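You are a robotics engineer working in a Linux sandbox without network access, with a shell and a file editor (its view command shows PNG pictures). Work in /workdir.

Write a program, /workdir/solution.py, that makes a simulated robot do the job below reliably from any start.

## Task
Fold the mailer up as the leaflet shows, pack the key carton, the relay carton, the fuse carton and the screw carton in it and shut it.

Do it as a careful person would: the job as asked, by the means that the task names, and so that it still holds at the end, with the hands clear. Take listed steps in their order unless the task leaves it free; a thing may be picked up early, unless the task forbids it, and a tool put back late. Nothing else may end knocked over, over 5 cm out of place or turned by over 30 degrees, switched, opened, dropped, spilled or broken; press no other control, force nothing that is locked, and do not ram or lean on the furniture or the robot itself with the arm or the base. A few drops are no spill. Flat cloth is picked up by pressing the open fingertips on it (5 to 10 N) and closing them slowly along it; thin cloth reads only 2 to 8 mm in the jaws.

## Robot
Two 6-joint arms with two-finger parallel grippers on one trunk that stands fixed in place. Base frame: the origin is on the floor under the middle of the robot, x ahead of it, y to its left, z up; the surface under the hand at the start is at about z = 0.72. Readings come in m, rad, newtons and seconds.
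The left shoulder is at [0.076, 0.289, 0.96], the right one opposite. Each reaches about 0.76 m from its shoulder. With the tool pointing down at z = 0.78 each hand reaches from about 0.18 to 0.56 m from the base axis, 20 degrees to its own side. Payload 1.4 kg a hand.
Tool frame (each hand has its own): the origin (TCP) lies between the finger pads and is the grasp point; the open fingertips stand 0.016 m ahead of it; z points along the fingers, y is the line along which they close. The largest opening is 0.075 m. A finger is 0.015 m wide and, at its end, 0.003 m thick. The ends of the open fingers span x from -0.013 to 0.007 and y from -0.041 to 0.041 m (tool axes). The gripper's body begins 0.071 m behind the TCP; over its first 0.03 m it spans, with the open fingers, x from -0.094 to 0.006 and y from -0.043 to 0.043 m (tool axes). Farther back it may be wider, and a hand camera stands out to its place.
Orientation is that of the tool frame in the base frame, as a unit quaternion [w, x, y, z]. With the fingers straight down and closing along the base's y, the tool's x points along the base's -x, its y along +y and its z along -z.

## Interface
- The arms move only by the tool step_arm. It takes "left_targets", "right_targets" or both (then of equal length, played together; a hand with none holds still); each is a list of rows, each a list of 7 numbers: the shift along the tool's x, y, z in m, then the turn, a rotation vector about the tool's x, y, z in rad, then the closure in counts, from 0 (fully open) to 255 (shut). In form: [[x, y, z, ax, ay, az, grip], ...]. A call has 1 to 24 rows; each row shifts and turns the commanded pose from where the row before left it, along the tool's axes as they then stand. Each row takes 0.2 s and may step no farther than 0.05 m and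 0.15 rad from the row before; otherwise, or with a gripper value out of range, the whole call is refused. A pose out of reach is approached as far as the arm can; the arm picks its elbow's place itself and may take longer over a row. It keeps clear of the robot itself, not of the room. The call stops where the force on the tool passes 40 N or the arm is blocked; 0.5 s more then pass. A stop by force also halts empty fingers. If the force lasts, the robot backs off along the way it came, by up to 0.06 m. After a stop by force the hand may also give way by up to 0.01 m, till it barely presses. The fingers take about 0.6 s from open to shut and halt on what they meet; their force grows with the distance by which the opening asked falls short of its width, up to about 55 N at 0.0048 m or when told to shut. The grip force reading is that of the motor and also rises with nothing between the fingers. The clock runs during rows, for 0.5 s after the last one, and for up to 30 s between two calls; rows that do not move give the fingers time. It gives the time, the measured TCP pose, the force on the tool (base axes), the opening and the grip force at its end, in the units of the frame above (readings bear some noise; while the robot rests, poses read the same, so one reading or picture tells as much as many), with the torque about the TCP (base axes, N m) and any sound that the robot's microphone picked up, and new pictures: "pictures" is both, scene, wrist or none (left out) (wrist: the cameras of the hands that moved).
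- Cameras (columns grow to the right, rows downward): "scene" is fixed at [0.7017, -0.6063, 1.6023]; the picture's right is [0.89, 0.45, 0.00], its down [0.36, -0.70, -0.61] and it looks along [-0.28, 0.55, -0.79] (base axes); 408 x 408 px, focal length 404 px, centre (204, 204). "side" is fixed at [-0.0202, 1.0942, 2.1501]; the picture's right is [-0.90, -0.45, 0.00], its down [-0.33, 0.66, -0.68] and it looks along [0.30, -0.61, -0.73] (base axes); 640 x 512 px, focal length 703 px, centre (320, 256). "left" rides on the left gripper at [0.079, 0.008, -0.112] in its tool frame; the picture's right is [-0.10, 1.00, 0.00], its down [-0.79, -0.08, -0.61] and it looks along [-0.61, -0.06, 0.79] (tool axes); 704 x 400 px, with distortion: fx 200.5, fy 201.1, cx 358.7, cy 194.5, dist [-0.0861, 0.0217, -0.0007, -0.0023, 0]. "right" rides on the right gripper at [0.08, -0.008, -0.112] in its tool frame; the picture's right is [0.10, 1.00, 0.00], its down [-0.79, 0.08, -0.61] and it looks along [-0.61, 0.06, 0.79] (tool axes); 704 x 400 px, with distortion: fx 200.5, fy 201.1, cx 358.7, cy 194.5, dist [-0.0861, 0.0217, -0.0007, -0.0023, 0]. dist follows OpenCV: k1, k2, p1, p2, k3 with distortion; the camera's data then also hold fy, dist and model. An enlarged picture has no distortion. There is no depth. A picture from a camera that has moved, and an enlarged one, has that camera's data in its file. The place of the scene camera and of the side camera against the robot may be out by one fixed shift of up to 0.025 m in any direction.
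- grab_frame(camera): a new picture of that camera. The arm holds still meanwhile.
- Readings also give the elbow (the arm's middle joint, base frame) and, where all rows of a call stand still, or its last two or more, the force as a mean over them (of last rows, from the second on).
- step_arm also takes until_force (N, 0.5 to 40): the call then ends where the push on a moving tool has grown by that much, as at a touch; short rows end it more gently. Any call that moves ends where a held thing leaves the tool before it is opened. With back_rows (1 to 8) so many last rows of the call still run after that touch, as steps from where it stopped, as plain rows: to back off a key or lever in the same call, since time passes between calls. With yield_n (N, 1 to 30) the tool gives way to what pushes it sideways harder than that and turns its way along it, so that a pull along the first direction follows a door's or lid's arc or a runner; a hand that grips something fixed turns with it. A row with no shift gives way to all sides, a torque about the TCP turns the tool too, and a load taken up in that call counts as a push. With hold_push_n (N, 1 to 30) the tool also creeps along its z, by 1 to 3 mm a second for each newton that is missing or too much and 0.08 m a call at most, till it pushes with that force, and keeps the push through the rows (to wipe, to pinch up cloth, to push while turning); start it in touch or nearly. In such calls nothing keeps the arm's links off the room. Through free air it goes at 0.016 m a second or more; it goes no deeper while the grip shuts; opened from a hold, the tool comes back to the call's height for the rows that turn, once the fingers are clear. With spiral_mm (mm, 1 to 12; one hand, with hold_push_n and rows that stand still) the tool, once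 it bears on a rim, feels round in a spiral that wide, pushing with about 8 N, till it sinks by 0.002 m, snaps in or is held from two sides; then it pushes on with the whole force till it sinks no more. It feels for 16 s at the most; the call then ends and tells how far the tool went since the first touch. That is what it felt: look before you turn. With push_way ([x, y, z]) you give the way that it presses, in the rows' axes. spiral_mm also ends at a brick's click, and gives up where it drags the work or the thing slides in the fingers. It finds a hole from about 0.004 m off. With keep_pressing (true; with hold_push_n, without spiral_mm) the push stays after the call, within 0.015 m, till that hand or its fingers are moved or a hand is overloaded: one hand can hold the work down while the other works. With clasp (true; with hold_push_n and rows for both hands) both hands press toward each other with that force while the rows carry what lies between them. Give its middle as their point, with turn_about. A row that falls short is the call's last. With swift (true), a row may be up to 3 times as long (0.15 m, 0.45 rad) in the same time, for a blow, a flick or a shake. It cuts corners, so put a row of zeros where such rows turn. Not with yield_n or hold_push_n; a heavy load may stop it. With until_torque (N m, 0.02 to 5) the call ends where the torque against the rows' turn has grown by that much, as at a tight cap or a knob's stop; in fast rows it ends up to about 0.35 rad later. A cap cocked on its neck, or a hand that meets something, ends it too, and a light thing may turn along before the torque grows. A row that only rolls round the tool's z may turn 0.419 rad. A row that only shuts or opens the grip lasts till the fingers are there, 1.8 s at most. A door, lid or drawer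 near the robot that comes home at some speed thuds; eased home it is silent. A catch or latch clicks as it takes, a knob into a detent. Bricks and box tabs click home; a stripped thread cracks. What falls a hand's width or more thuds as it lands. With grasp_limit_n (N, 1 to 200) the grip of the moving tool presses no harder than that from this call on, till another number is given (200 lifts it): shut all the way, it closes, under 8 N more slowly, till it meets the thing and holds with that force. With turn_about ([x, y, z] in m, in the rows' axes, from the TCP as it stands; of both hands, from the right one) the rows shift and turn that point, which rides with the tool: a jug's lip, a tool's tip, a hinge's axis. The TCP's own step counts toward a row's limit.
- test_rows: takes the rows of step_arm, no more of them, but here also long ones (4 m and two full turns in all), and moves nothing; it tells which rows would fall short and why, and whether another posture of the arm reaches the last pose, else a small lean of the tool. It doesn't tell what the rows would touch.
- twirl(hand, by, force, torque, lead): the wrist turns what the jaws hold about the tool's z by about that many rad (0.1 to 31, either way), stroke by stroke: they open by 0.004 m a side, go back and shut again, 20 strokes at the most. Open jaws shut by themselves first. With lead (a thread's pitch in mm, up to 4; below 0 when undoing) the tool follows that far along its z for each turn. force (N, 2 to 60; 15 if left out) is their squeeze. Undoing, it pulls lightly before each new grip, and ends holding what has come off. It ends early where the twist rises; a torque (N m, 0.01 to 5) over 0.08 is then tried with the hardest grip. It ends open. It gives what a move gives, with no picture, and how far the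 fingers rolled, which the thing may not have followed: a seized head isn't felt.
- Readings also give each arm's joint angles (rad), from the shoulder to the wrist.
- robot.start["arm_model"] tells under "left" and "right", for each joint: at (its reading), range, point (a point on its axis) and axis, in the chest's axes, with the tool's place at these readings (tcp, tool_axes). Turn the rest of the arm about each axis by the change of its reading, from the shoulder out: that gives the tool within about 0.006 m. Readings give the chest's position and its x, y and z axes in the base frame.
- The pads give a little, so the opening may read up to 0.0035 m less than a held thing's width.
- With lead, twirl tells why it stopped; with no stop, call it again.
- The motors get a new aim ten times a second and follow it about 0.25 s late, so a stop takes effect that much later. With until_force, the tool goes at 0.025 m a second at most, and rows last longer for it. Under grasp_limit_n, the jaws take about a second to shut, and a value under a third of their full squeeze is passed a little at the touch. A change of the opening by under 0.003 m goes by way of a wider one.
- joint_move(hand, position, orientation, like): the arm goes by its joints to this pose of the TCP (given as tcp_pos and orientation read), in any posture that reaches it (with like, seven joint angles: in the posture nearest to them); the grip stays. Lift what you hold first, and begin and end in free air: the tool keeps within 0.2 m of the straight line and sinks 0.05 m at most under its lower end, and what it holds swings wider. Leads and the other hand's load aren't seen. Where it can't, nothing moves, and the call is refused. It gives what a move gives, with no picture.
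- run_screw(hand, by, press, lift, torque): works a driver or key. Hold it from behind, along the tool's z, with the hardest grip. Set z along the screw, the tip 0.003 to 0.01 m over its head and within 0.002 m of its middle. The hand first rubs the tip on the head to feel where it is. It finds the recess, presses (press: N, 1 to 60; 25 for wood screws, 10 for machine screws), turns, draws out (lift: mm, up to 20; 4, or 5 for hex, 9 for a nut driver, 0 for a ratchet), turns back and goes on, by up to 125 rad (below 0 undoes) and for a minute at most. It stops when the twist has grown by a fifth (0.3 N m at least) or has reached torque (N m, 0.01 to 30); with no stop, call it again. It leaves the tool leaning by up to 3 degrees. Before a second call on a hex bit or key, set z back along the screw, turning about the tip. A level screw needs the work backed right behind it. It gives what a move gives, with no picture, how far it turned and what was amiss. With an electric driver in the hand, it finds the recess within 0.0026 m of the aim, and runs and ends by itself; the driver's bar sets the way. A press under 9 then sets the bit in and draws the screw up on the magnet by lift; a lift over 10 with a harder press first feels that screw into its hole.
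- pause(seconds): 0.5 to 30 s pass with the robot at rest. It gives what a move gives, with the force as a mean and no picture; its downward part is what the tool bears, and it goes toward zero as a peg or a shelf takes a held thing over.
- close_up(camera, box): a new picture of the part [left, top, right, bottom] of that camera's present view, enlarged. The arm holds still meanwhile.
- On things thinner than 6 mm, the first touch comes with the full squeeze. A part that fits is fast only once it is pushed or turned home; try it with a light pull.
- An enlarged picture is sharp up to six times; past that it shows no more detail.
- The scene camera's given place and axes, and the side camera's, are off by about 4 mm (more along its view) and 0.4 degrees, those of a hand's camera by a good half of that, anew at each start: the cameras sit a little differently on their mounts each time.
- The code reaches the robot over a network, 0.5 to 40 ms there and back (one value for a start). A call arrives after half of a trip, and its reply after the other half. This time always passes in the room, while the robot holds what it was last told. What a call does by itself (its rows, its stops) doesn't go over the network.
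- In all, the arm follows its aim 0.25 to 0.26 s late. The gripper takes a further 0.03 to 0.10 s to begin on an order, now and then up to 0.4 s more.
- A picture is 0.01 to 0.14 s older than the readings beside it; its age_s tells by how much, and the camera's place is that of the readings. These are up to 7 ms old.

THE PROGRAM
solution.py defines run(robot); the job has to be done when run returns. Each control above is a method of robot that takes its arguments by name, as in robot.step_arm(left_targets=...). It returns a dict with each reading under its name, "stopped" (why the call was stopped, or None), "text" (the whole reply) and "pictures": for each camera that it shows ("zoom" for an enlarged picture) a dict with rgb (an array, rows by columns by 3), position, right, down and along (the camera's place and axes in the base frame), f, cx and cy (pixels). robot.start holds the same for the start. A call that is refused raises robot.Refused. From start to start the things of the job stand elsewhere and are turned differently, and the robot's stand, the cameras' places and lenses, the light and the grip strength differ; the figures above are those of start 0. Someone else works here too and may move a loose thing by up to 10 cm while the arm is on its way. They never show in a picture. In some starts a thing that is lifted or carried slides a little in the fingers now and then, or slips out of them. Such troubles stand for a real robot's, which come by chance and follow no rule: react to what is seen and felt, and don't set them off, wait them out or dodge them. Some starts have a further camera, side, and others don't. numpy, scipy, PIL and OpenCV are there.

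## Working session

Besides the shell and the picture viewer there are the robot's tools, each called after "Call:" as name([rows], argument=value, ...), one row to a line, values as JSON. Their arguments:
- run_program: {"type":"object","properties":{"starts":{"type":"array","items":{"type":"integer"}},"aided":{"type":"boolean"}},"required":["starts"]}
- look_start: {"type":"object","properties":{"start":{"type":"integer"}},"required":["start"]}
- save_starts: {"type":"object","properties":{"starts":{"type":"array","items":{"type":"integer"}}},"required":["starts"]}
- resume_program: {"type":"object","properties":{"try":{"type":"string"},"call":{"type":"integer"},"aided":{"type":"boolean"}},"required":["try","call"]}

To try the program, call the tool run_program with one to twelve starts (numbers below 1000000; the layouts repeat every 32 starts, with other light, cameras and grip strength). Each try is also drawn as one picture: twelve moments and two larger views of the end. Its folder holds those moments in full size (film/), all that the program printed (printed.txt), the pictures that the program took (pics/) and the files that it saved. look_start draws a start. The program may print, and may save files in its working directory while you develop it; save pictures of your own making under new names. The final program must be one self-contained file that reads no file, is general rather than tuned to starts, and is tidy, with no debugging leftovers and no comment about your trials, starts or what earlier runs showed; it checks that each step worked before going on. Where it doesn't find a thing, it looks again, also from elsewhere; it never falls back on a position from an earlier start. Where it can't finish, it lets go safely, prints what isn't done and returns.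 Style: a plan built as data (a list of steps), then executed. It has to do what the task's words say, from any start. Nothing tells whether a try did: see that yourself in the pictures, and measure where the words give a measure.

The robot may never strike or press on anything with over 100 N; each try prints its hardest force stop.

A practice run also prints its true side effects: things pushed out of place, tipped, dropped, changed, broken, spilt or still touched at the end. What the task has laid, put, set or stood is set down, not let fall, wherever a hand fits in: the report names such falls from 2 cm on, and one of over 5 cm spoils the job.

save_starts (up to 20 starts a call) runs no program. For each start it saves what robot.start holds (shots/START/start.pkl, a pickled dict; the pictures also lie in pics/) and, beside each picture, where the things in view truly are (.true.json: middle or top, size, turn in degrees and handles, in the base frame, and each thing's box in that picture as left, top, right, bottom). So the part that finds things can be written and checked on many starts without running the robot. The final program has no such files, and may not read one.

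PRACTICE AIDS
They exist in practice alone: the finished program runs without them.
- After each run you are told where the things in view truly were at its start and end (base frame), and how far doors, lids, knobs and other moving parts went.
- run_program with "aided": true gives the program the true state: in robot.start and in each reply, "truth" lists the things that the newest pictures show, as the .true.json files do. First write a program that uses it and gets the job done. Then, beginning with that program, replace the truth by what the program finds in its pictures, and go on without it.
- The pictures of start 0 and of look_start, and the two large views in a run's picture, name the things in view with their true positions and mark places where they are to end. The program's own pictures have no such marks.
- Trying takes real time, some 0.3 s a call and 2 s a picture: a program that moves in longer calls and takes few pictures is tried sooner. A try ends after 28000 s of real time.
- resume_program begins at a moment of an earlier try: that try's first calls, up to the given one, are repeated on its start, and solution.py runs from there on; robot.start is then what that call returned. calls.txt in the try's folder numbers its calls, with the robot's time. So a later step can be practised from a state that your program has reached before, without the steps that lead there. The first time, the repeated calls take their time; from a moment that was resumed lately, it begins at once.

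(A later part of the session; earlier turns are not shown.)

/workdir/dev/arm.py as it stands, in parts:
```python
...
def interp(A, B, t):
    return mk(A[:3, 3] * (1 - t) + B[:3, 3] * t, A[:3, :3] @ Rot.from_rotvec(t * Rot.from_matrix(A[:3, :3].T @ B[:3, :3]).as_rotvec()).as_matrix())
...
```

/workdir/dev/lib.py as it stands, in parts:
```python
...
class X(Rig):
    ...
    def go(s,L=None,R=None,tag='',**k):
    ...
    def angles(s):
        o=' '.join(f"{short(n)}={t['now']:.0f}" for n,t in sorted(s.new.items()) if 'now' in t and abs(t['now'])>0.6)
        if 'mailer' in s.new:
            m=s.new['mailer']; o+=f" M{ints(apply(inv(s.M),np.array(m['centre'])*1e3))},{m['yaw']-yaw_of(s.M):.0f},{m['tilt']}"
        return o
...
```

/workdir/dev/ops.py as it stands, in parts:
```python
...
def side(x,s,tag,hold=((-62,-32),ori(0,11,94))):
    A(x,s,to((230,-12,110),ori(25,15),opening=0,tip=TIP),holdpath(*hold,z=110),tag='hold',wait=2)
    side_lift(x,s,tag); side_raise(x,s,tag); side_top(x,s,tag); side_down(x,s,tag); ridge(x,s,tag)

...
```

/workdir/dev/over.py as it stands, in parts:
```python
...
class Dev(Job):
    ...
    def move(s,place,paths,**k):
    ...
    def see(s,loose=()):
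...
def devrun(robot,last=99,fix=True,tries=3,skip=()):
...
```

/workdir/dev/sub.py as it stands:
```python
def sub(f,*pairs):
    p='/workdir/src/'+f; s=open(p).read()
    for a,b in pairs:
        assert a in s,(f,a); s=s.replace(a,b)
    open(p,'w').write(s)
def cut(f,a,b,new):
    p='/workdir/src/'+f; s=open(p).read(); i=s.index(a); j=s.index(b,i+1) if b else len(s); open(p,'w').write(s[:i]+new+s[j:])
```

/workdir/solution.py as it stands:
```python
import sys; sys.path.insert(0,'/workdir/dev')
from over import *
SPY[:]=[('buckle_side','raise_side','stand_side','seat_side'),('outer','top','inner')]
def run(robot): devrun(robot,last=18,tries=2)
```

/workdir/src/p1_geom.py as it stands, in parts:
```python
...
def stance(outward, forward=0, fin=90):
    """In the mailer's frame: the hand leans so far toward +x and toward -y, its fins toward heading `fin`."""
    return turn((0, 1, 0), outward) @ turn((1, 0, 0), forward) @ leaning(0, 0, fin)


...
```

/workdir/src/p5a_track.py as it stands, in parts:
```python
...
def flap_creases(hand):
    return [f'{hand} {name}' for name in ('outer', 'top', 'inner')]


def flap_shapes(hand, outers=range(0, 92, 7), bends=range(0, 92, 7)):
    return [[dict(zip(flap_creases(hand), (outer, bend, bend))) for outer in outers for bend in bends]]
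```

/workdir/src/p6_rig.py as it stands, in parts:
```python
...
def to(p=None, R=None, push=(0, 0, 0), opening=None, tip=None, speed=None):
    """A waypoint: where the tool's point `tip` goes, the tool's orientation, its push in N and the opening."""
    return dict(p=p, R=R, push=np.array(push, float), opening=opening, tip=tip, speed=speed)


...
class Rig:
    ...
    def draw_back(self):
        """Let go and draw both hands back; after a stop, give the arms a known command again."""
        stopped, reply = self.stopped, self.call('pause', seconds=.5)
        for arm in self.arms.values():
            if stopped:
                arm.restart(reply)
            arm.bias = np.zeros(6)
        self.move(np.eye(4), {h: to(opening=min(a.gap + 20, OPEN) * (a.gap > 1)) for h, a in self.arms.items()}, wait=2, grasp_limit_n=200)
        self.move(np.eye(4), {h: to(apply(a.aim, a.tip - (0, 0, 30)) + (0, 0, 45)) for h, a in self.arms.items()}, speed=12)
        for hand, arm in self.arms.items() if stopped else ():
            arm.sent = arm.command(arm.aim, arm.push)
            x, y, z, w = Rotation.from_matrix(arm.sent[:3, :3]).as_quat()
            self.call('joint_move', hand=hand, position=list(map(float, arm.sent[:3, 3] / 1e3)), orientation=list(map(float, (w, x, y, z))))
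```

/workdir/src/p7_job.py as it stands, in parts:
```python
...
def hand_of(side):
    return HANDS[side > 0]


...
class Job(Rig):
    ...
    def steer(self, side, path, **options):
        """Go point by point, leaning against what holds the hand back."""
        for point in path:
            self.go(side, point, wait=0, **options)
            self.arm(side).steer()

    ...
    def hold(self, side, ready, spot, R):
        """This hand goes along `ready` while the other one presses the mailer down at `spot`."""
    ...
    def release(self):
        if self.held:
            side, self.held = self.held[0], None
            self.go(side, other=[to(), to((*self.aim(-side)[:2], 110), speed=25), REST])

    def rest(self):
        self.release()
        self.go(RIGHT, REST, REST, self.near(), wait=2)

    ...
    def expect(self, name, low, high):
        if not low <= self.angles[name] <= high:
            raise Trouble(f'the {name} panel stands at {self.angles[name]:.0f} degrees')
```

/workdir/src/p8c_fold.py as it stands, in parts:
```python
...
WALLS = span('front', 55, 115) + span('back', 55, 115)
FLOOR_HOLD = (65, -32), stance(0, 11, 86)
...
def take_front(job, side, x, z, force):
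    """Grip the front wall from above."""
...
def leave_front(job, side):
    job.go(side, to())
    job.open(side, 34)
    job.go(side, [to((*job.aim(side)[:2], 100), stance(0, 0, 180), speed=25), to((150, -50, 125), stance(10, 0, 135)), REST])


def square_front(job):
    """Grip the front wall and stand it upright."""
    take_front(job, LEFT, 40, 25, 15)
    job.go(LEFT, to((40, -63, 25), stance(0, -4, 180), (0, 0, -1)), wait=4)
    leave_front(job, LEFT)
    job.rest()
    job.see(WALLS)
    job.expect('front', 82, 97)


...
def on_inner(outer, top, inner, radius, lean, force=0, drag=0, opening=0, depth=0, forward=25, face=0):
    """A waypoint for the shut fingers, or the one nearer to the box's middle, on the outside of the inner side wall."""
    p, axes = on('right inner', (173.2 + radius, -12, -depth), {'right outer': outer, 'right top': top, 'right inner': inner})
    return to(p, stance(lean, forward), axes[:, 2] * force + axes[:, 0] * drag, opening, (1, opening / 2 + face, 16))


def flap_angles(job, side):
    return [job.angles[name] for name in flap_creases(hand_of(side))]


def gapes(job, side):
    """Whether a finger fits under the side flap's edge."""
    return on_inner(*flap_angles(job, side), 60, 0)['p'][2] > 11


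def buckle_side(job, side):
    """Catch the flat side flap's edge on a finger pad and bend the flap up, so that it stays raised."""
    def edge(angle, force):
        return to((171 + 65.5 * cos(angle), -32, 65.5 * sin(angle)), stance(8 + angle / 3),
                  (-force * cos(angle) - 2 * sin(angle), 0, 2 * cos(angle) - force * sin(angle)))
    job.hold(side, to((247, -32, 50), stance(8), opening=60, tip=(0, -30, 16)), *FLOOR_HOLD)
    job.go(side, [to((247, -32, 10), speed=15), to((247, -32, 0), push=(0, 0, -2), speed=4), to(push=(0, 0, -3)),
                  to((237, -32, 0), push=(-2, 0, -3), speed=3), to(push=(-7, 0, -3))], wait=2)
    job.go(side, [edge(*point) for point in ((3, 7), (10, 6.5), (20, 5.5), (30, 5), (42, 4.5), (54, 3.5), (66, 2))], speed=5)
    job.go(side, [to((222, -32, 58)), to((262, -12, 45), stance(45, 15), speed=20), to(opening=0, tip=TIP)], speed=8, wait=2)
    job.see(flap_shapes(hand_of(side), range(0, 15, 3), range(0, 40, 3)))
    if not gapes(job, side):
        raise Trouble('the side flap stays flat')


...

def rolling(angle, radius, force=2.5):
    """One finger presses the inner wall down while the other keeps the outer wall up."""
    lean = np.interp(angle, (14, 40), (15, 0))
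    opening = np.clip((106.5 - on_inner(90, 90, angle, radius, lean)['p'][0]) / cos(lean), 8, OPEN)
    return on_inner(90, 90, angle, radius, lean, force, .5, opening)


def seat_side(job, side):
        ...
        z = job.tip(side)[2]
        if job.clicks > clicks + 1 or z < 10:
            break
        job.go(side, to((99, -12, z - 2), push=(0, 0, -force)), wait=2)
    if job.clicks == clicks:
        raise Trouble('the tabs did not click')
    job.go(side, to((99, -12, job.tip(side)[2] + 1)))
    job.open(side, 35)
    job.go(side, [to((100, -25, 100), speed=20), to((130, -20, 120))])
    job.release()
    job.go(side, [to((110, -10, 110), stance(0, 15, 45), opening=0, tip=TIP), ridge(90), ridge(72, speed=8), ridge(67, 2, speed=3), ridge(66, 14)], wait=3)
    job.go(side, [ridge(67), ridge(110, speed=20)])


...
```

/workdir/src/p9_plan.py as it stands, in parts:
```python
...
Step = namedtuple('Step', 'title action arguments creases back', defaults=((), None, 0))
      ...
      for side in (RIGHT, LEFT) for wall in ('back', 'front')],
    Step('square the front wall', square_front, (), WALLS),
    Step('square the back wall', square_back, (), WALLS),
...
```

```bash
cd /workdir/dev; cat > e2.py <<'EOF'
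from sub import *
cut('p8c_fold.py','def gapes','def rolling','''def steadying(lift=0, force=20):
    """A waypoint for the hand that grips the front wall: it presses the box down, or lifts its far side."""
    return to((80, -62, 34 + lift), stance(lift / 4, 0, 180), (0, 0, -force))


def raise_side(job, side):
    """While the other hand tips the box, get under the side flap; stand it up, and push the inner wall over till it lies level."""
    def under(angle, force=1.2, out=0, **more):
        point = on_inner(angle, max(top, 14) + 2, max(inner, 14), np.interp(angle, (0, 90), (36, 22)), np.interp(angle, (10, 90), (50, 25)),
                         force, -.5, depth=3, forward=np.interp(angle, (0, 60), (15, 25)))
        return point | dict(p=np.maximum(point['p'] + (out, 0, -out / 2), (0, -99, 5)), **more)
    outer, top, inner = flap_angles(job, side)
    job.go(side, [to((255, -12, 60), stance(45, 15), opening=0, tip=TIP), under(outer, 0, 45, speed=15)], steadying(12, 0), speed=20, wait=2)
    job.go(side, [under(outer, 0, 8, speed=8), under(outer)], speed=6)
    job.go(side, other=[steadying(0, 2), steadying()], speed=4)
    job.go(side, [under(angle, np.interp(angle, (30, 91), (1.2, 2))) for angle in (15, 30, 45, 60, 75, 91) if angle > outer], speed=12)
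    job.steer(side, [on_inner(91, top, 15, 22, lean, force, opening=opening, face=2) for top, lean, opening, force in (
        (30, 25, 30, 3.5), (45, 24, 60, 4), (60, 22, 70, 4.5), (75, 20, 70, 4.5), (88, 18, 70, 4.5))], speed=5)
    job.steer(side, [rolling(15, 32, 3.5), rolling(18, 42, 3)], speed=6)


def stand_side(job, side):
    """Stand a side wall up again that has sprung back, and get the other finger over its inner wall."""
    def behind(angle, force=0, out=0):
        p, axes = on('right outer', (158, -12, -out), {'right outer': angle})
        return to(p, stance(min(115 - angle, 68), 15), axes[:, 2] * force, OPEN, (1, -OPEN / 2, 16))
    outer = flap_angles(job, side)[0]
    job.go(side, [to((230, -12, 70), stance(50, 15), opening=OPEN, tip=(1, -OPEN / 2, 16)), behind(outer, out=25)], steadying(), wait=2)
    job.go(side, [behind(angle, 2.5) for angle in np.linspace(outer, 91, 5)], speed=8)
    job.go(side, to((106, -12, 56), stance(30, 25), (-2.5, 0, 0), 60, (1, -30, 16)), wait=2)
    job.steer(side, [rolling(5, 48, 2), rolling(15, 50)], speed=6)


''')
sub('p8c_fold.py',("""    job.go(side, [to((100, -25, 100), speed=20), to((130, -20, 120))])
    job.release()
""","""    job.go(side, [to((100, -25, 100), speed=20), to((130, -20, 120))])
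    leave_front(job, -side)
"""),
("""        if not gapes(job, side):
            buckle_side(job, side)
""","""        take_front(job, -side, 80, 34, 200)
        job.see()
"""))
EOF
python3 e2.py; sed -i 's/tries=2/tries=1/' ../solution.py; python3 -c "import over"
```

```text
(no output)
```

Call:
resume_program(try="076_start60", call=188, aided=true)

```text
start 60: the program ran to its end; ended at 448 s after 29 calls; force stops 1, the hardest at 40 N; side effects: kit box is still touched; kit box right inner is still touched; picture: runs/078_start60/film.png
truly, at the start (base frame, m): mailer middle [0.373, -0.12, 0.721], turned -91.0 degrees; key carton middle [0.305, 0.154, 0.728], turned -101.0 degrees; mailer inside top [0.377, -0.12, 0.723], turned -91.0 degrees; relay carton middle [0.5, 0.094, 0.73], turned -6.0 degrees; fuse carton middle [0.466, -0.332, 0.728], turned -17.0 degrees; screw carton middle [0.334, -0.416, 0.728], turned -169.0 degrees; mailer left front ear middle [0.283, 0.009, 0.721], turned to -0.0 degrees (shut 90.0, open 0.0); mailer right front ear middle [0.28, -0.246, 0.721], turned to -0.0 degrees (shut 90.0, open 0.0); mailer right outer wall middle [0.371, -0.255, 0.721], turned to 0.0 degrees (shut 90.0, open 0.0); mailer right wall top middle [0.371, -0.29, 0.721], turned to 0.0 degrees (shut 90.0, open 0.0); mailer left wall top middle [0.376, 0.05, 0.721], turned to 0.0 degrees (shut 90.0, open 0.0); mailer right inner wall middle [0.37, -0.324, 0.721], turned to 0.0 degrees (shut 90.0, open 0.0); mailer left outer wall middle [0.375, 0.015, 0.721], turned to 0.0 degrees (shut 90.0, open 0.0); mailer left inner wall middle [0.376, 0.084, 0.721], turned to 0.0 degrees (shut 90.0, open 0.0); mailer front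 wall middle [0.28, -0.119, 0.721], turned to 0.0 degrees (shut 90.0, open 0.0); mailer right back ear middle [0.463, -0.249, 0.721], turned to 0.0 degrees (shut 90.0, open 0.0)
truly, at the end (base frame, m): mailer middle [0.395, -0.046, 0.721], turned -89.0 degrees; key carton middle [0.245, 0.26, 0.728], turned 46.0 degrees; mailer inside top [0.399, -0.046, 0.723], turned -89.0 degrees; relay carton middle [0.512, 0.263, 0.73], turned 136.0 degrees; fuse carton middle [0.484, -0.376, 0.728], turned 175.0 degrees; screw carton middle [0.28, -0.454, 0.728], turned -93.0 degrees; mailer right wall top middle [0.397, -0.145, 0.785], turned to 88.3 degrees (shut 90.0, open 0.0); mailer right outer wall middle [0.397, -0.149, 0.753], turned to 90.8 degrees (shut 90.0, open 0.0); mailer left front ear middle [0.359, 0.053, 0.751], turned to 90.1 degrees (shut 90.0, open 0.0); mailer right front ear middle [0.362, -0.139, 0.751], turned to 105.3 degrees (shut 90.0, open 0.0); mailer front wall middle [0.334, -0.047, 0.753], turned to 91.2 degrees (shut 90.0, open 0.0); mailer right inner wall middle [0.396, -0.111, 0.784], turned to 1.6 degrees (shut 90.0, open 0.0); mailer right back ear middle [0.433, -0.14, 0.753], turned to 100.2 degrees (shut 90.0, open 0.0); mailer right lid wing middle [0.467, -0.16, 0.845], turned to -1.4 degrees (shut 90.0, open 0.0); mailer left outer wall middle [0.392, 0.089, 0.722], turned to 0.4 degrees (shut 90.0, open 0.0); mailer left back ear middle [0.428, 0.056, 0.754], turned to 87.8 degrees (shut 90.0, open 0.0)
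truly, parts that move: mailer left front ear turns from 90 (shut) to 0 (open) degrees: -0 at the start, -0 to 90.2 on the way, 90.1 at the end; mailer right front ear turns from 90 (shut) to 0 (open) degrees: -0 at the start, -0 to 116.1 on the way, 105.3 at the end; mailer right outer wall turns from 90 (shut) to 0 (open) degrees: 0 at the start, 0 to 91.2 on the way, 90.8 at the end; mailer right wall top turns from 90 (shut) to 0 (open) degrees: 0 at the start, -0.7 to 94 on the way, 88.3 at the end; mailer left wall top turns from 90 (shut) to 0 (open) degrees: 0 at the start, -0.1 to 0 on the way, -0.1 at the end; mailer right inner wall turns from 90 (shut) to 0 (open) degrees: 0 at the start, -2 to 5.4 on the way, 1.6 at the end; mailer left outer wall turns from 90 (shut) to 0 (open) degrees: 0 at the start, 0 to 2.1 on the way, 0.4 at the end; mailer left inner wall turns from 90 (shut) to 0 (open) degrees: 0 at the start, 0 to 0.9 on the way, 0.9 at the end
Could not fold the right side wall up and lock it: a pose was out of reach
Could not get the hands clear: stopped in row 2 (left hand): the force on the tool passed its limit at 40 N (the readings are from after the stop); the commanded pose is now the measured one
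```

```bash
cd /workdir; cut -c1-190 runs/078_start60/trace.txt | sed 's/_side//; s/ l[oti]-\?0\b//g'
```

```text
>> resumed 077_start60/s188.key 0.0
== 17 fold the right side wall up and lock it
#189 420s take_front:141 L[-201,-30,121] e[-1,0,1] F[0,2,1] 
#190 425s take_front:143 L[-82,-63,34] e[-2,0,0] F[0,0,1] 
#191 426s take_front:145 L[-83,-63,32] e[-3,0,-2] F[0,-2,1] 
#192 427s take_front:146 L[-82,-62,32] e[-2,1,-2] F[0,0,2] gap2.2 
>>   see#194 0.71/396 mv[2,0],-0.1 d[2,0],-0.8 
#195 430s raise:207 R[251,-14,4] e[-1,-2,-1] F[0,0,1] L[-85,-63,40] e[-5,-1,-6] F[1,2,-1] gap2.2  {ri1 rt-1 lo2 ro0 li1 d[2,1],-0.8 tilt4}
#197 432s raise:208 R[211,-8,17] e[5,4,0] F[4,0,-1]  {ri4 rt4 lo1 ro5 li1 d[17,3],-1.8 tilt5}
#199 435s raise:209 L[-94,-68,31] e[-14,-6,-3] F[-5,-1,20] gap2.2  {ri5 rt6 lo1 ro6 li1 d[16,3],-2.8}
#201 439s raise:210 R[94,-15,90] e[1,-3,-2] F[2,0,0]  {ri4 rt6 ro85 lo1 d[16,3],-2.8}
#203 440s raise:211 R[85,-15,82] e[2,-3,-5] F[3,0,1]  {rt9 ri5 ro90 lo1 d[16,3],-2.8}
#205 442s raise:211 R[87,-13,76] e[8,-1,-5] F[3,1,1]  {rt8 ri3 ro90 lo1 d[16,3],-2.8}
#207 442s raise:211 R[86,-13,72] e[11,-1,-2] F[7,-2,7]  {rt10 ri1 ro91 lo1 d[16,3],-2.8}
#209 444s raise:211 R[84,-12,72] e[10,0,5] F[13,-7,17]  {rt15 ro91 ri1 lo1 d[16,3],-2.8}
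#211 444s raise:211 R[75,-10,67] e[2,2,6] F[12,-7,20]  {rt92 ro91 ri-0 lo1 d[16,3],-2.8}
#213 446s raise:213 R[75,-10,66] e[10,2,8] F[15,-11,30]  | right hand out of reach, approached as far as the arm can: row 4 (row 4: the arm would meet the other arm; short by 0.007 m an
>>   #213 446s raise:213 R[75,-10,66] e[10,2,8] F[15,-11,30]  | right hand out of reach, approached as far as the arm can: row 4 (row 4: the arm would meet the other arm; short by 0.007
>> 17 fold(1,) #188-214 FAIL a pose was out of reach
>>     rt94 lfe90 ro91 rfe116 rbe105 F91 lbe88  d[16,3],-2.8
#217 448s - L[-91,-70,5] e[3,-3,-27] F[0,0,2] R[72,-4,65] e[-4,6,0] F[3,-1,5] STOP stopped in row 2 (left hand): the force on the tool passed its limit at 40 N (the readings are from after t
>>   #217 448s - L[-91,-70,5] e[3,-3,-27] F[0,0,2] R[72,-4,65] e[-4,6,0] F[3,-1,5] STOP stopped in row 2 (left hand): the force on the tool passed its limit at 40 N (the readings are from af
>> END 2 217
```

```bash
cd /workdir/dev; cat > e2.py <<'EOF'
from sub import *
cut('p8c_fold.py','def steadying','def rolling','''def under_flap(angle, radius, force=0, out=0, **more):
    """The shut fingers under a straight side flap that stands at this angle."""
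    point = on_inner(angle, 6, 4, radius, np.interp(angle, (20, 90), (52, 25)), force, -.3 * force,
                     depth=max(3, (60 - radius) * sin(45 - angle)), forward=np.interp(angle, (20, 60), (15, 25)))
    return point | dict(p=np.maximum(point['p'] + (out, 0, 0), (0, -99, 4)), **more)


def start_side(job, side):
    """While the other hand tips the box by its front wall, get under a side flap and bend it up."""
    def tipping(lift, force):
        return to((68, -62, 34 + lift), stance(lift / 4, 0, 180), (0, 0, -force))
    if flap_angles(job, side)[0] < 18:
        take_front(job, -side, 68, 34, 200)
        job.go(side, [to((265, -12, 70), stance(45, 15), opening=0, tip=TIP), under_flap(0, 45, out=38, speed=15)], tipping(14, -1.5), speed=20, wait=2)
        job.go(side, under_flap(0, 45), speed=8)
        job.go(side, other=[tipping(0, 2), tipping(0, 12)], speed=4)
        job.go(side, [under_flap(angle, 45, 1) for angle in range(12, 81, 11)], speed=15)
        job.go(side, [under_flap(angle, 45) for angle in (65, 50, 35, 25)] + [to((265, -12, 50)), to((255, -20, 125), stance(40, 10))], speed=20)
        leave_front(job, -side)
        job.rest()
        job.see(WALLS + flap_shapes(hand_of(side), bends=(0, 7, 14)))
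    job.expect(flap_creases(hand_of(side))[0], 18, 100)


def raise_side(job, side):
    """Stand the outer wall up, and push the inner wall over till it lies level."""
    outer = flap_angles(job, side)[0]
    job.hold(side, [to((260, -12, 125), stance(45, 15), opening=0, tip=TIP), under_flap(outer - 5, 22, out=75)], *FLOOR_HOLD)
    job.go(side, [under_flap(outer - 5, 22, speed=15)] + [under_flap(angle, 22, 1.5) for angle in np.linspace(outer + 5, 91, 5)], speed=12)
    job.steer(side, [on_inner(91, top, 15, 22, lean, force, opening=opening, face=2) for top, lean, opening, force in (
        (30, 25, 30, 3.5), (45, 24, 60, 4), (60, 22, 70, 4.5), (75, 20, 70, 4.5), (88, 18, 70, 4.5))], speed=5)
    job.steer(side, [rolling(15, 32, 3.5), rolling(18, 42, 3)], speed=6)


def stand_side(job, side):
    """Stand a side wall up again that has sprung back, and get the other finger over its inner wall."""
    def behind(angle, force=0, out=0):
        p, axes = on('right outer', (158, -12, -out), {'right outer': angle})
        return to(p, stance(min(115 - angle, 68), 15), axes[:, 2] * force, OPEN, (1, -OPEN / 2, 16))
    outer = flap_angles(job, side)[0]
    job.hold(side, [to((230, -12, 70), stance(50, 15), opening=OPEN, tip=(1, -OPEN / 2, 16)), behind(outer, out=25)], *FLOOR_HOLD)
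    job.go(side, [behind(angle, 2.5) for angle in np.linspace(outer, 91, 5)], speed=8)
    job.go(side, to((106, -12, 56), stance(30, 25), (-2.5, 0, 0), 60, (1, -30, 16)), wait=2)
    job.steer(side, [rolling(5, 48, 2), rolling(15, 50)], speed=6)


''')
sub('p8c_fold.py',("""    leave_front(job, -side)
    job.go(side, [to((110""","""    job.release()
    job.go(side, [to((110"""),
("""        take_front(job, -side, 80, 34, 200)
        job.see()
""",""),
('''stand it upright."""
    take_front(job, LEFT, 40, 25, 15)''','''stand it upright."""
    if 86 < job.angles['front'] < 95:
        return
    take_front(job, LEFT, 40, 25, 15)'''))
sub('p9_plan.py',("    Step('square the front wall'","""    *[Step(f'bend the {hand_of(side)} side flap up', start_side, (side,), WALLS + flap_shapes(hand_of(side))) for side in (RIGHT, LEFT)],
    Step('square the front wall'"""))
sub('p6_rig.py',("""        self.move(np.eye(4), {h: to(opening=min""","""        self.move(np.eye(4), {h: to() for h in HANDS})
        self.move(np.eye(4), {h: to(opening=min"""))
EOF
python3 e2.py; cat > ../solution.py <<'EOF'
import sys; sys.path.insert(0,'/workdir/dev')
from over import *
SPY[:]=[('start_side','raise_side','stand_side','seat_side'),('outer','top','inner')]
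def run(robot): devrun(robot,last=20,tries=1)
EOF
python3 -c "import over"
cat > tr.sh <<'EOF'
#!/bin/bash
cd /workdir; r=$(ls -d runs/* | sort -n | tail -1); cut -c1-200 $r/trace.txt | sed 's/_side//; s/ [lr][oti]-\?[01]\b//g; s/{[lr][oti]-\?[01]\b/{/' | grep -v '^>>   #' | sed -n "${1:-1,\$}p"
EOF
chmod +x tr.sh
```

```text
(no output)
```

Call:
resume_program(try="076_start60", call=168, aided=true)

```text
start 60: the program ran to its end; ended at 491 s after 86 calls; force stops 0; side effects: none; picture: runs/079_start60/film.png
truly, at the start (base frame, m): mailer middle [0.373, -0.12, 0.721], turned -91.0 degrees; key carton middle [0.305, 0.154, 0.728], turned -101.0 degrees; mailer inside top [0.377, -0.12, 0.723], turned -91.0 degrees; relay carton middle [0.5, 0.094, 0.73], turned -6.0 degrees; fuse carton middle [0.466, -0.332, 0.728], turned -17.0 degrees; screw carton middle [0.334, -0.416, 0.728], turned -169.0 degrees; mailer left front ear middle [0.283, 0.009, 0.721], turned to -0.0 degrees (shut 90.0, open 0.0); mailer right front ear middle [0.28, -0.246, 0.721], turned to -0.0 degrees (shut 90.0, open 0.0); mailer right outer wall middle [0.371, -0.255, 0.721], turned to 0.0 degrees (shut 90.0, open 0.0); mailer right wall top middle [0.371, -0.29, 0.721], turned to 0.0 degrees (shut 90.0, open 0.0); mailer left wall top middle [0.376, 0.05, 0.721], turned to 0.0 degrees (shut 90.0, open 0.0); mailer right inner wall middle [0.37, -0.324, 0.721], turned to 0.0 degrees (shut 90.0, open 0.0); mailer left outer wall middle [0.375, 0.015, 0.721], turned to 0.0 degrees (shut 90.0, open 0.0); mailer left inner wall middle [0.376, 0.084, 0.721], turned to 0.0 degrees (shut 90.0, open 0.0); mailer front wall middle [0.28, -0.119, 0.721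], turned to 0.0 degrees (shut 90.0, open 0.0); mailer right back ear middle [0.463, -0.249, 0.721], turned to 0.0 degrees (shut 90.0, open 0.0)
truly, at the end (base frame, m): mailer middle [0.387, -0.08, 0.721], turned -93.0 degrees; key carton middle [0.245, 0.26, 0.728], turned 46.0 degrees; mailer inside top [0.391, -0.08, 0.723], turned -93.0 degrees; relay carton middle [0.512, 0.263, 0.73], turned 136.0 degrees; fuse carton middle [0.484, -0.376, 0.728], turned 175.0 degrees; screw carton middle [0.28, -0.454, 0.728], turned -93.0 degrees; mailer left inner wall middle [0.396, 0.107, 0.777], turned to 1.2 degrees (shut 90.0, open 0.0); mailer right wall top middle [0.38, -0.221, 0.774], turned to 57.8 degrees (shut 90.0, open 0.0); mailer right inner wall middle [0.381, -0.196, 0.797], turned to 31.9 degrees (shut 90.0, open 0.0); mailer left wall top middle [0.395, 0.079, 0.758], turned to 1.2 degrees (shut 90.0, open 0.0); mailer right lid wing middle [0.449, -0.199, 0.845], turned to -1.7 degrees (shut 90.0, open 0.0); mailer right outer wall middle [0.381, -0.203, 0.746], turned to 51.3 degrees (shut 90.0, open 0.0); mailer left lid wing middle [0.46, 0.032, 0.845], turned to 0.0 degrees (shut 90.0, open 0.0); mailer right front ear middle [0.346, -0.179, 0.753], turned to 88.4 degrees (shut 90.0, open 0.0); mailer left outer wall middle [0.393, 0.05, 0.739], turned to 32.7 degrees (shut 90.0, open 0.0); mailer right back ear middle [0.417, -0.182, 0.753], turned to 88.6 degrees (shut 90.0, open 0.0)
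truly, parts that move: mailer left front ear turns from 90 (shut) to 0 (open) degrees: -0 at the start, -74.6 to 172 on the way, 89.9 at the end; mailer right front ear turns from 90 (shut) to 0 (open) degrees: -0 at the start, -74.6 to 172 on the way, 88.4 at the end; mailer right outer wall turns from 90 (shut) to 0 (open) degrees: 0 at the start, -1.2 to 90.6 on the way, 51.3 at the end; mailer right wall top turns from 90 (shut) to 0 (open) degrees: 0 at the start, -0.7 to 99.1 on the way, 57.8 at the end; mailer left wall top turns from 90 (shut) to 0 (open) degrees: 0 at the start, -1 to 7.1 on the way, 1.2 at the end; mailer right inner wall turns from 90 (shut) to 0 (open) degrees: 0 at the start, 0 to 60.5 on the way, 31.9 at the end; mailer left outer wall turns from 90 (shut) to 0 (open) degrees: 0 at the start, -1.2 to 75.1 on the way, 32.7 at the end; mailer left inner wall turns from 90 (shut) to 0 (open) degrees: 0 at the start, 0 to 6.3 on the way, 1.2 at the end
Could not fold the right side wall up and lock it: stopped in row 3 (right hand): the held thing left the tool; the commanded pose is now the measured one
```

```bash
cd /workdir; dev/tr.sh
```

```text
>> resumed 076_start60/s168.key 0.0
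== 15 bend the right side flap up
#169 376s take_front:141 R[200,-30,119] e[0,0,-1] F[0,2,0] 
#170 381s take_front:143 L[-69,-71,35] e[-1,-1,1] F[-1,-1,0] 
#171 382s take_front:145 L[-68,-70,34] e[0,0,0] F[0,0,0] 
#172 383s take_front:146 L[-69,-68,34] e[-1,2,0] F[1,-1,3] gap2.2 
#173 386s start:210 R[259,-12,4] e[1,0,0] F[-1,0,1] L[-70,-65,49] e[-2,-3,1] F[1,-1,-1] gap2.2  { lo3 d[3,5],-1.3 tilt7}
#175 388s start:211 R[220,-14,2] e[1,-2,-2] F[1,1,0]  { lo3 d[3,5],-1.3 tilt7}
#177 390s start:212 L[-68,-66,33] e[0,-4,-1] F[-3,-3,13] gap2.2  {ri3 rt4 ro6 d[4,3],-1.3}
#179 394s start:213 R[123,-13,113] e[0,-1,-2] F[1,-1,-1]  {ri7 rt7 ro74 d[4,3],-1.3}
#181 398s start:214 R[254,-21,123] e[-1,-1,-2] F[0,-1,0]  { d[4,3],-1.3}
#183 399s leave_front:151 L[-68,-66,34] e[0,-4,0] F[-1,0,0] gap2.2 
#184 400s leave_front:152 L[-68,-66,34] e[0,-4,0] F[0,-1,0] 
#185 404s leave_front:153 L[-200,-30,118] e[0,0,-2] F[0,0,-1] 
#186 406s start:216 R[200,-27,120] e[-1,-1,0] F[1,2,1] L[-199,-35,117] e[0,0,-3] F[0,1,0]  { ro34 d[4,3],-1.3}
>>   see#189 0.74/637 mv[-1,-1],-0.0 d[3,1],-1.3 F88 B76 ro34 [rw10]
>> 15 start #168 406s
== 16 bend the left side flap up
#190 412s take_front:143 R[69,-63,33] e[1,0,-1] F[0,0,1] 
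#191 413s take_front:145 R[69,-64,33] e[1,0,-1] F[0,0,1] 
#192 414s take_front:146 R[69,-64,33] e[1,0,-1] F[-1,-1,1] gap1.9 
#193 417s start:210 L[-256,-12,2] e[1,0,-2] F[1,0,1] R[70,-61,49] e[2,1,1] F[-1,1,0] gap1.9  { ro34 d[4,-1],-0.3 tilt7}
#195 419s start:211 L[-218,-15,3] e[1,-3,-1] F[1,1,-1]  { ro34 d[4,-1],-0.3 tilt7}
#197 421s start:212 R[67,-62,33] e[-1,0,-1] F[0,-1,13] gap1.9  {li3 lt4 ro33 lo7 d[3,-1],-0.3}
#199 425s start:213 L[-123,-16,111] e[0,-4,-3] F[0,-2,0]  {li6 lt7 ro33 lo75 d[3,-2],-0.3}
#201 428s start:214 L[-254,-21,124] e[1,-1,-1] F[0,1,-1]  {ro33 d[3,-1],-0.3}
#203 430s leave_front:151 R[68,-62,33] e[0,0,-1] F[1,-2,1] gap1.9 
#204 431s leave_front:152 R[68,-62,33] e[0,0,-1] F[0,-2,1] 
#205 435s leave_front:153 R[201,-29,120] e[1,1,0] F[0,-1,0] 
#206 437s start:216 R[201,-28,119] e[0,-3,-1] F[0,-1,-1] L[-198,-35,119] e[1,0,-1] F[0,-2,0]  { ro33 lo34 d[3,-1],-0.3}
>>   see#209 0.69/600 mv[2,2],-0.7 d[4,2],-1.0 F88 B76 lo33 lt2 li3 [rw10]
>> 16 start #189 437s
== 17 square the front wall
== 18 square the back wall
#210 443s square_back:175 R[210,19,170] e[0,-1,0] F[-1,-1,0] L[-64,-34,3] e[1,-2,1] F[1,0,23] 
#211 446s square_back:176 R[108,90,123] e[0,-3,-5] F[0,3,-1] 
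#212 448s square_back:177 R[107,89,123] e[-1,-3,-5] F[0,1,0] 
#213 450s square_back:178 R[107,90,124] e[-1,-3,-4] F[1,2,1] gap2.8 
#214 453s square_back:179 R[107,71,127] e[0,0,-4] F[-1,0,-2] gap2.8 
#215 455s square_back:180 R[110,66,127] e[2,0,-5] F[0,2,-1] gap2.8 
#216 457s square_back:181 R[109,65,130] e[1,-1,-1] F[0,1,0] 
#217 461s square_back:182 R[200,-32,119] e[0,-2,-1] F[0,0,-1] 
>>   see#218 0.68/268 mv[-2,-2],0.7 d[2,-2],-0.2 F88 B88 
>> 18 square_back #209 461s
== 19 fold the right side wall up and lock it
#219 464s raise:224 R[262,-15,40] e[-1,-3,-1] F[-1,0,1]  {lo34 ro33 d[2,-2],-0.2}
#221 468s raise:225 R[101,-14,94] e[-1,-2,0] F[1,-1,0]  {ri3 rt4 lo34 ro90 d[2,-2],-0.2}
#223 469s raise:226 R[79,-12,89] e[-5,0,2] F[2,1,5]  {rt37 ri13 ro90 lo34 d[2,-2],-0.2}
#225 470s raise:226 R[76,-12,82] e[-3,0,1] F[-1,-1,5]  {rt54 ri11 ro90 lo34 d[2,-2],-0.2}
#227 471s raise:226 R[78,-14,72] e[3,-2,-3] F[-1,1,2]  {rt81 ro82 ri10 lo34 d[2,-2],-0.2}
#229 472s raise:226 R[79,-13,66] e[6,-1,-1] F[2,-2,6]  {rt93 ro80 ri11 lo34 d[2,-2],-0.2}
#231 473s raise:226 R[78,-13,64] e[5,-1,3] F[3,-2,10]  {rt87 ro81 ri22 lo34 d[2,-2],-0.2}
#233 474s raise:228 R[64,-11,57] e[-1,1,-1] F[2,-1,6]  {rt88 ri21 ro91 lo34 d[2,-2],-0.2}
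#235 476s raise:228 R[56,-16,47] e[0,-4,-6] F[0,-1,2]  {rt98 ri19 ro90 lo34 d[2,-2],-0.2}
#237 477s seat:255 R[53,-15,43] e[2,-3,-2] F[0,-2,3]  {ri21 rt99 ro90 lo34 d[2,-2],-0.2}
#239 478s seat:255 R[54,-10,35] e[-2,2,1] F[1,-1,2]  {ri28 rt99 ro90 lo34 d[2,-2],-0.2}
#241 479s seat:255 R[65,-10,29] e[2,2,2] F[-1,1,3]  {ri44 ro90 rt99 lo34 d[2,-2],-0.2}
#243 481s seat:257 R[78,-9,23] e[-3,3,6] F[-1,0,0] STOP stopped in row 3 (right hand): the held thing left the tool; the commanded pose is now the measured one
>> 19 fold(1,) #218-243 FAIL stopped in row 3 (right hand): the held thing left the tool; the commanded pose is now the measured one
>>     ri60 ro90 rfe91 rt99 lfe90 rbe90 F87 lo34 lbe88  d[2,-2],-0.2
#246 483s - L[-63,-33,3] e[1,0,0] F[1,1,4] R[78,-10,23] e[0,-1,0] F[0,0,4] 
#247 484s - L[-63,-33,3] e[1,0,0] F[-1,0,4] R[77,-9,23] e[-1,0,0] F[0,0,2] 
#248 486s - L[-66,-40,73] e[-2,-1,-5] F[0,0,-1] R[79,-23,94] e[1,0,-1] F[1,1,-1] 
#251 489s - R[78,-22,130] e[0,0,0] F[0,1,1] L[-64,-39,128] e[0,0,-2] F[0,1,0] 
#252 491s - R[201,-26,119] e[0,0,-1] F[0,-1,0] L[-200,-34,121] e[-1,1,1] F[0,1,0] 
>>   see#254 0.67/589 mv[7,-4],-2.6 d[4,2],-0.8 ro63(51) OVR rt42(58) OVR ri42(32) OVR 
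>> END 2 254
```

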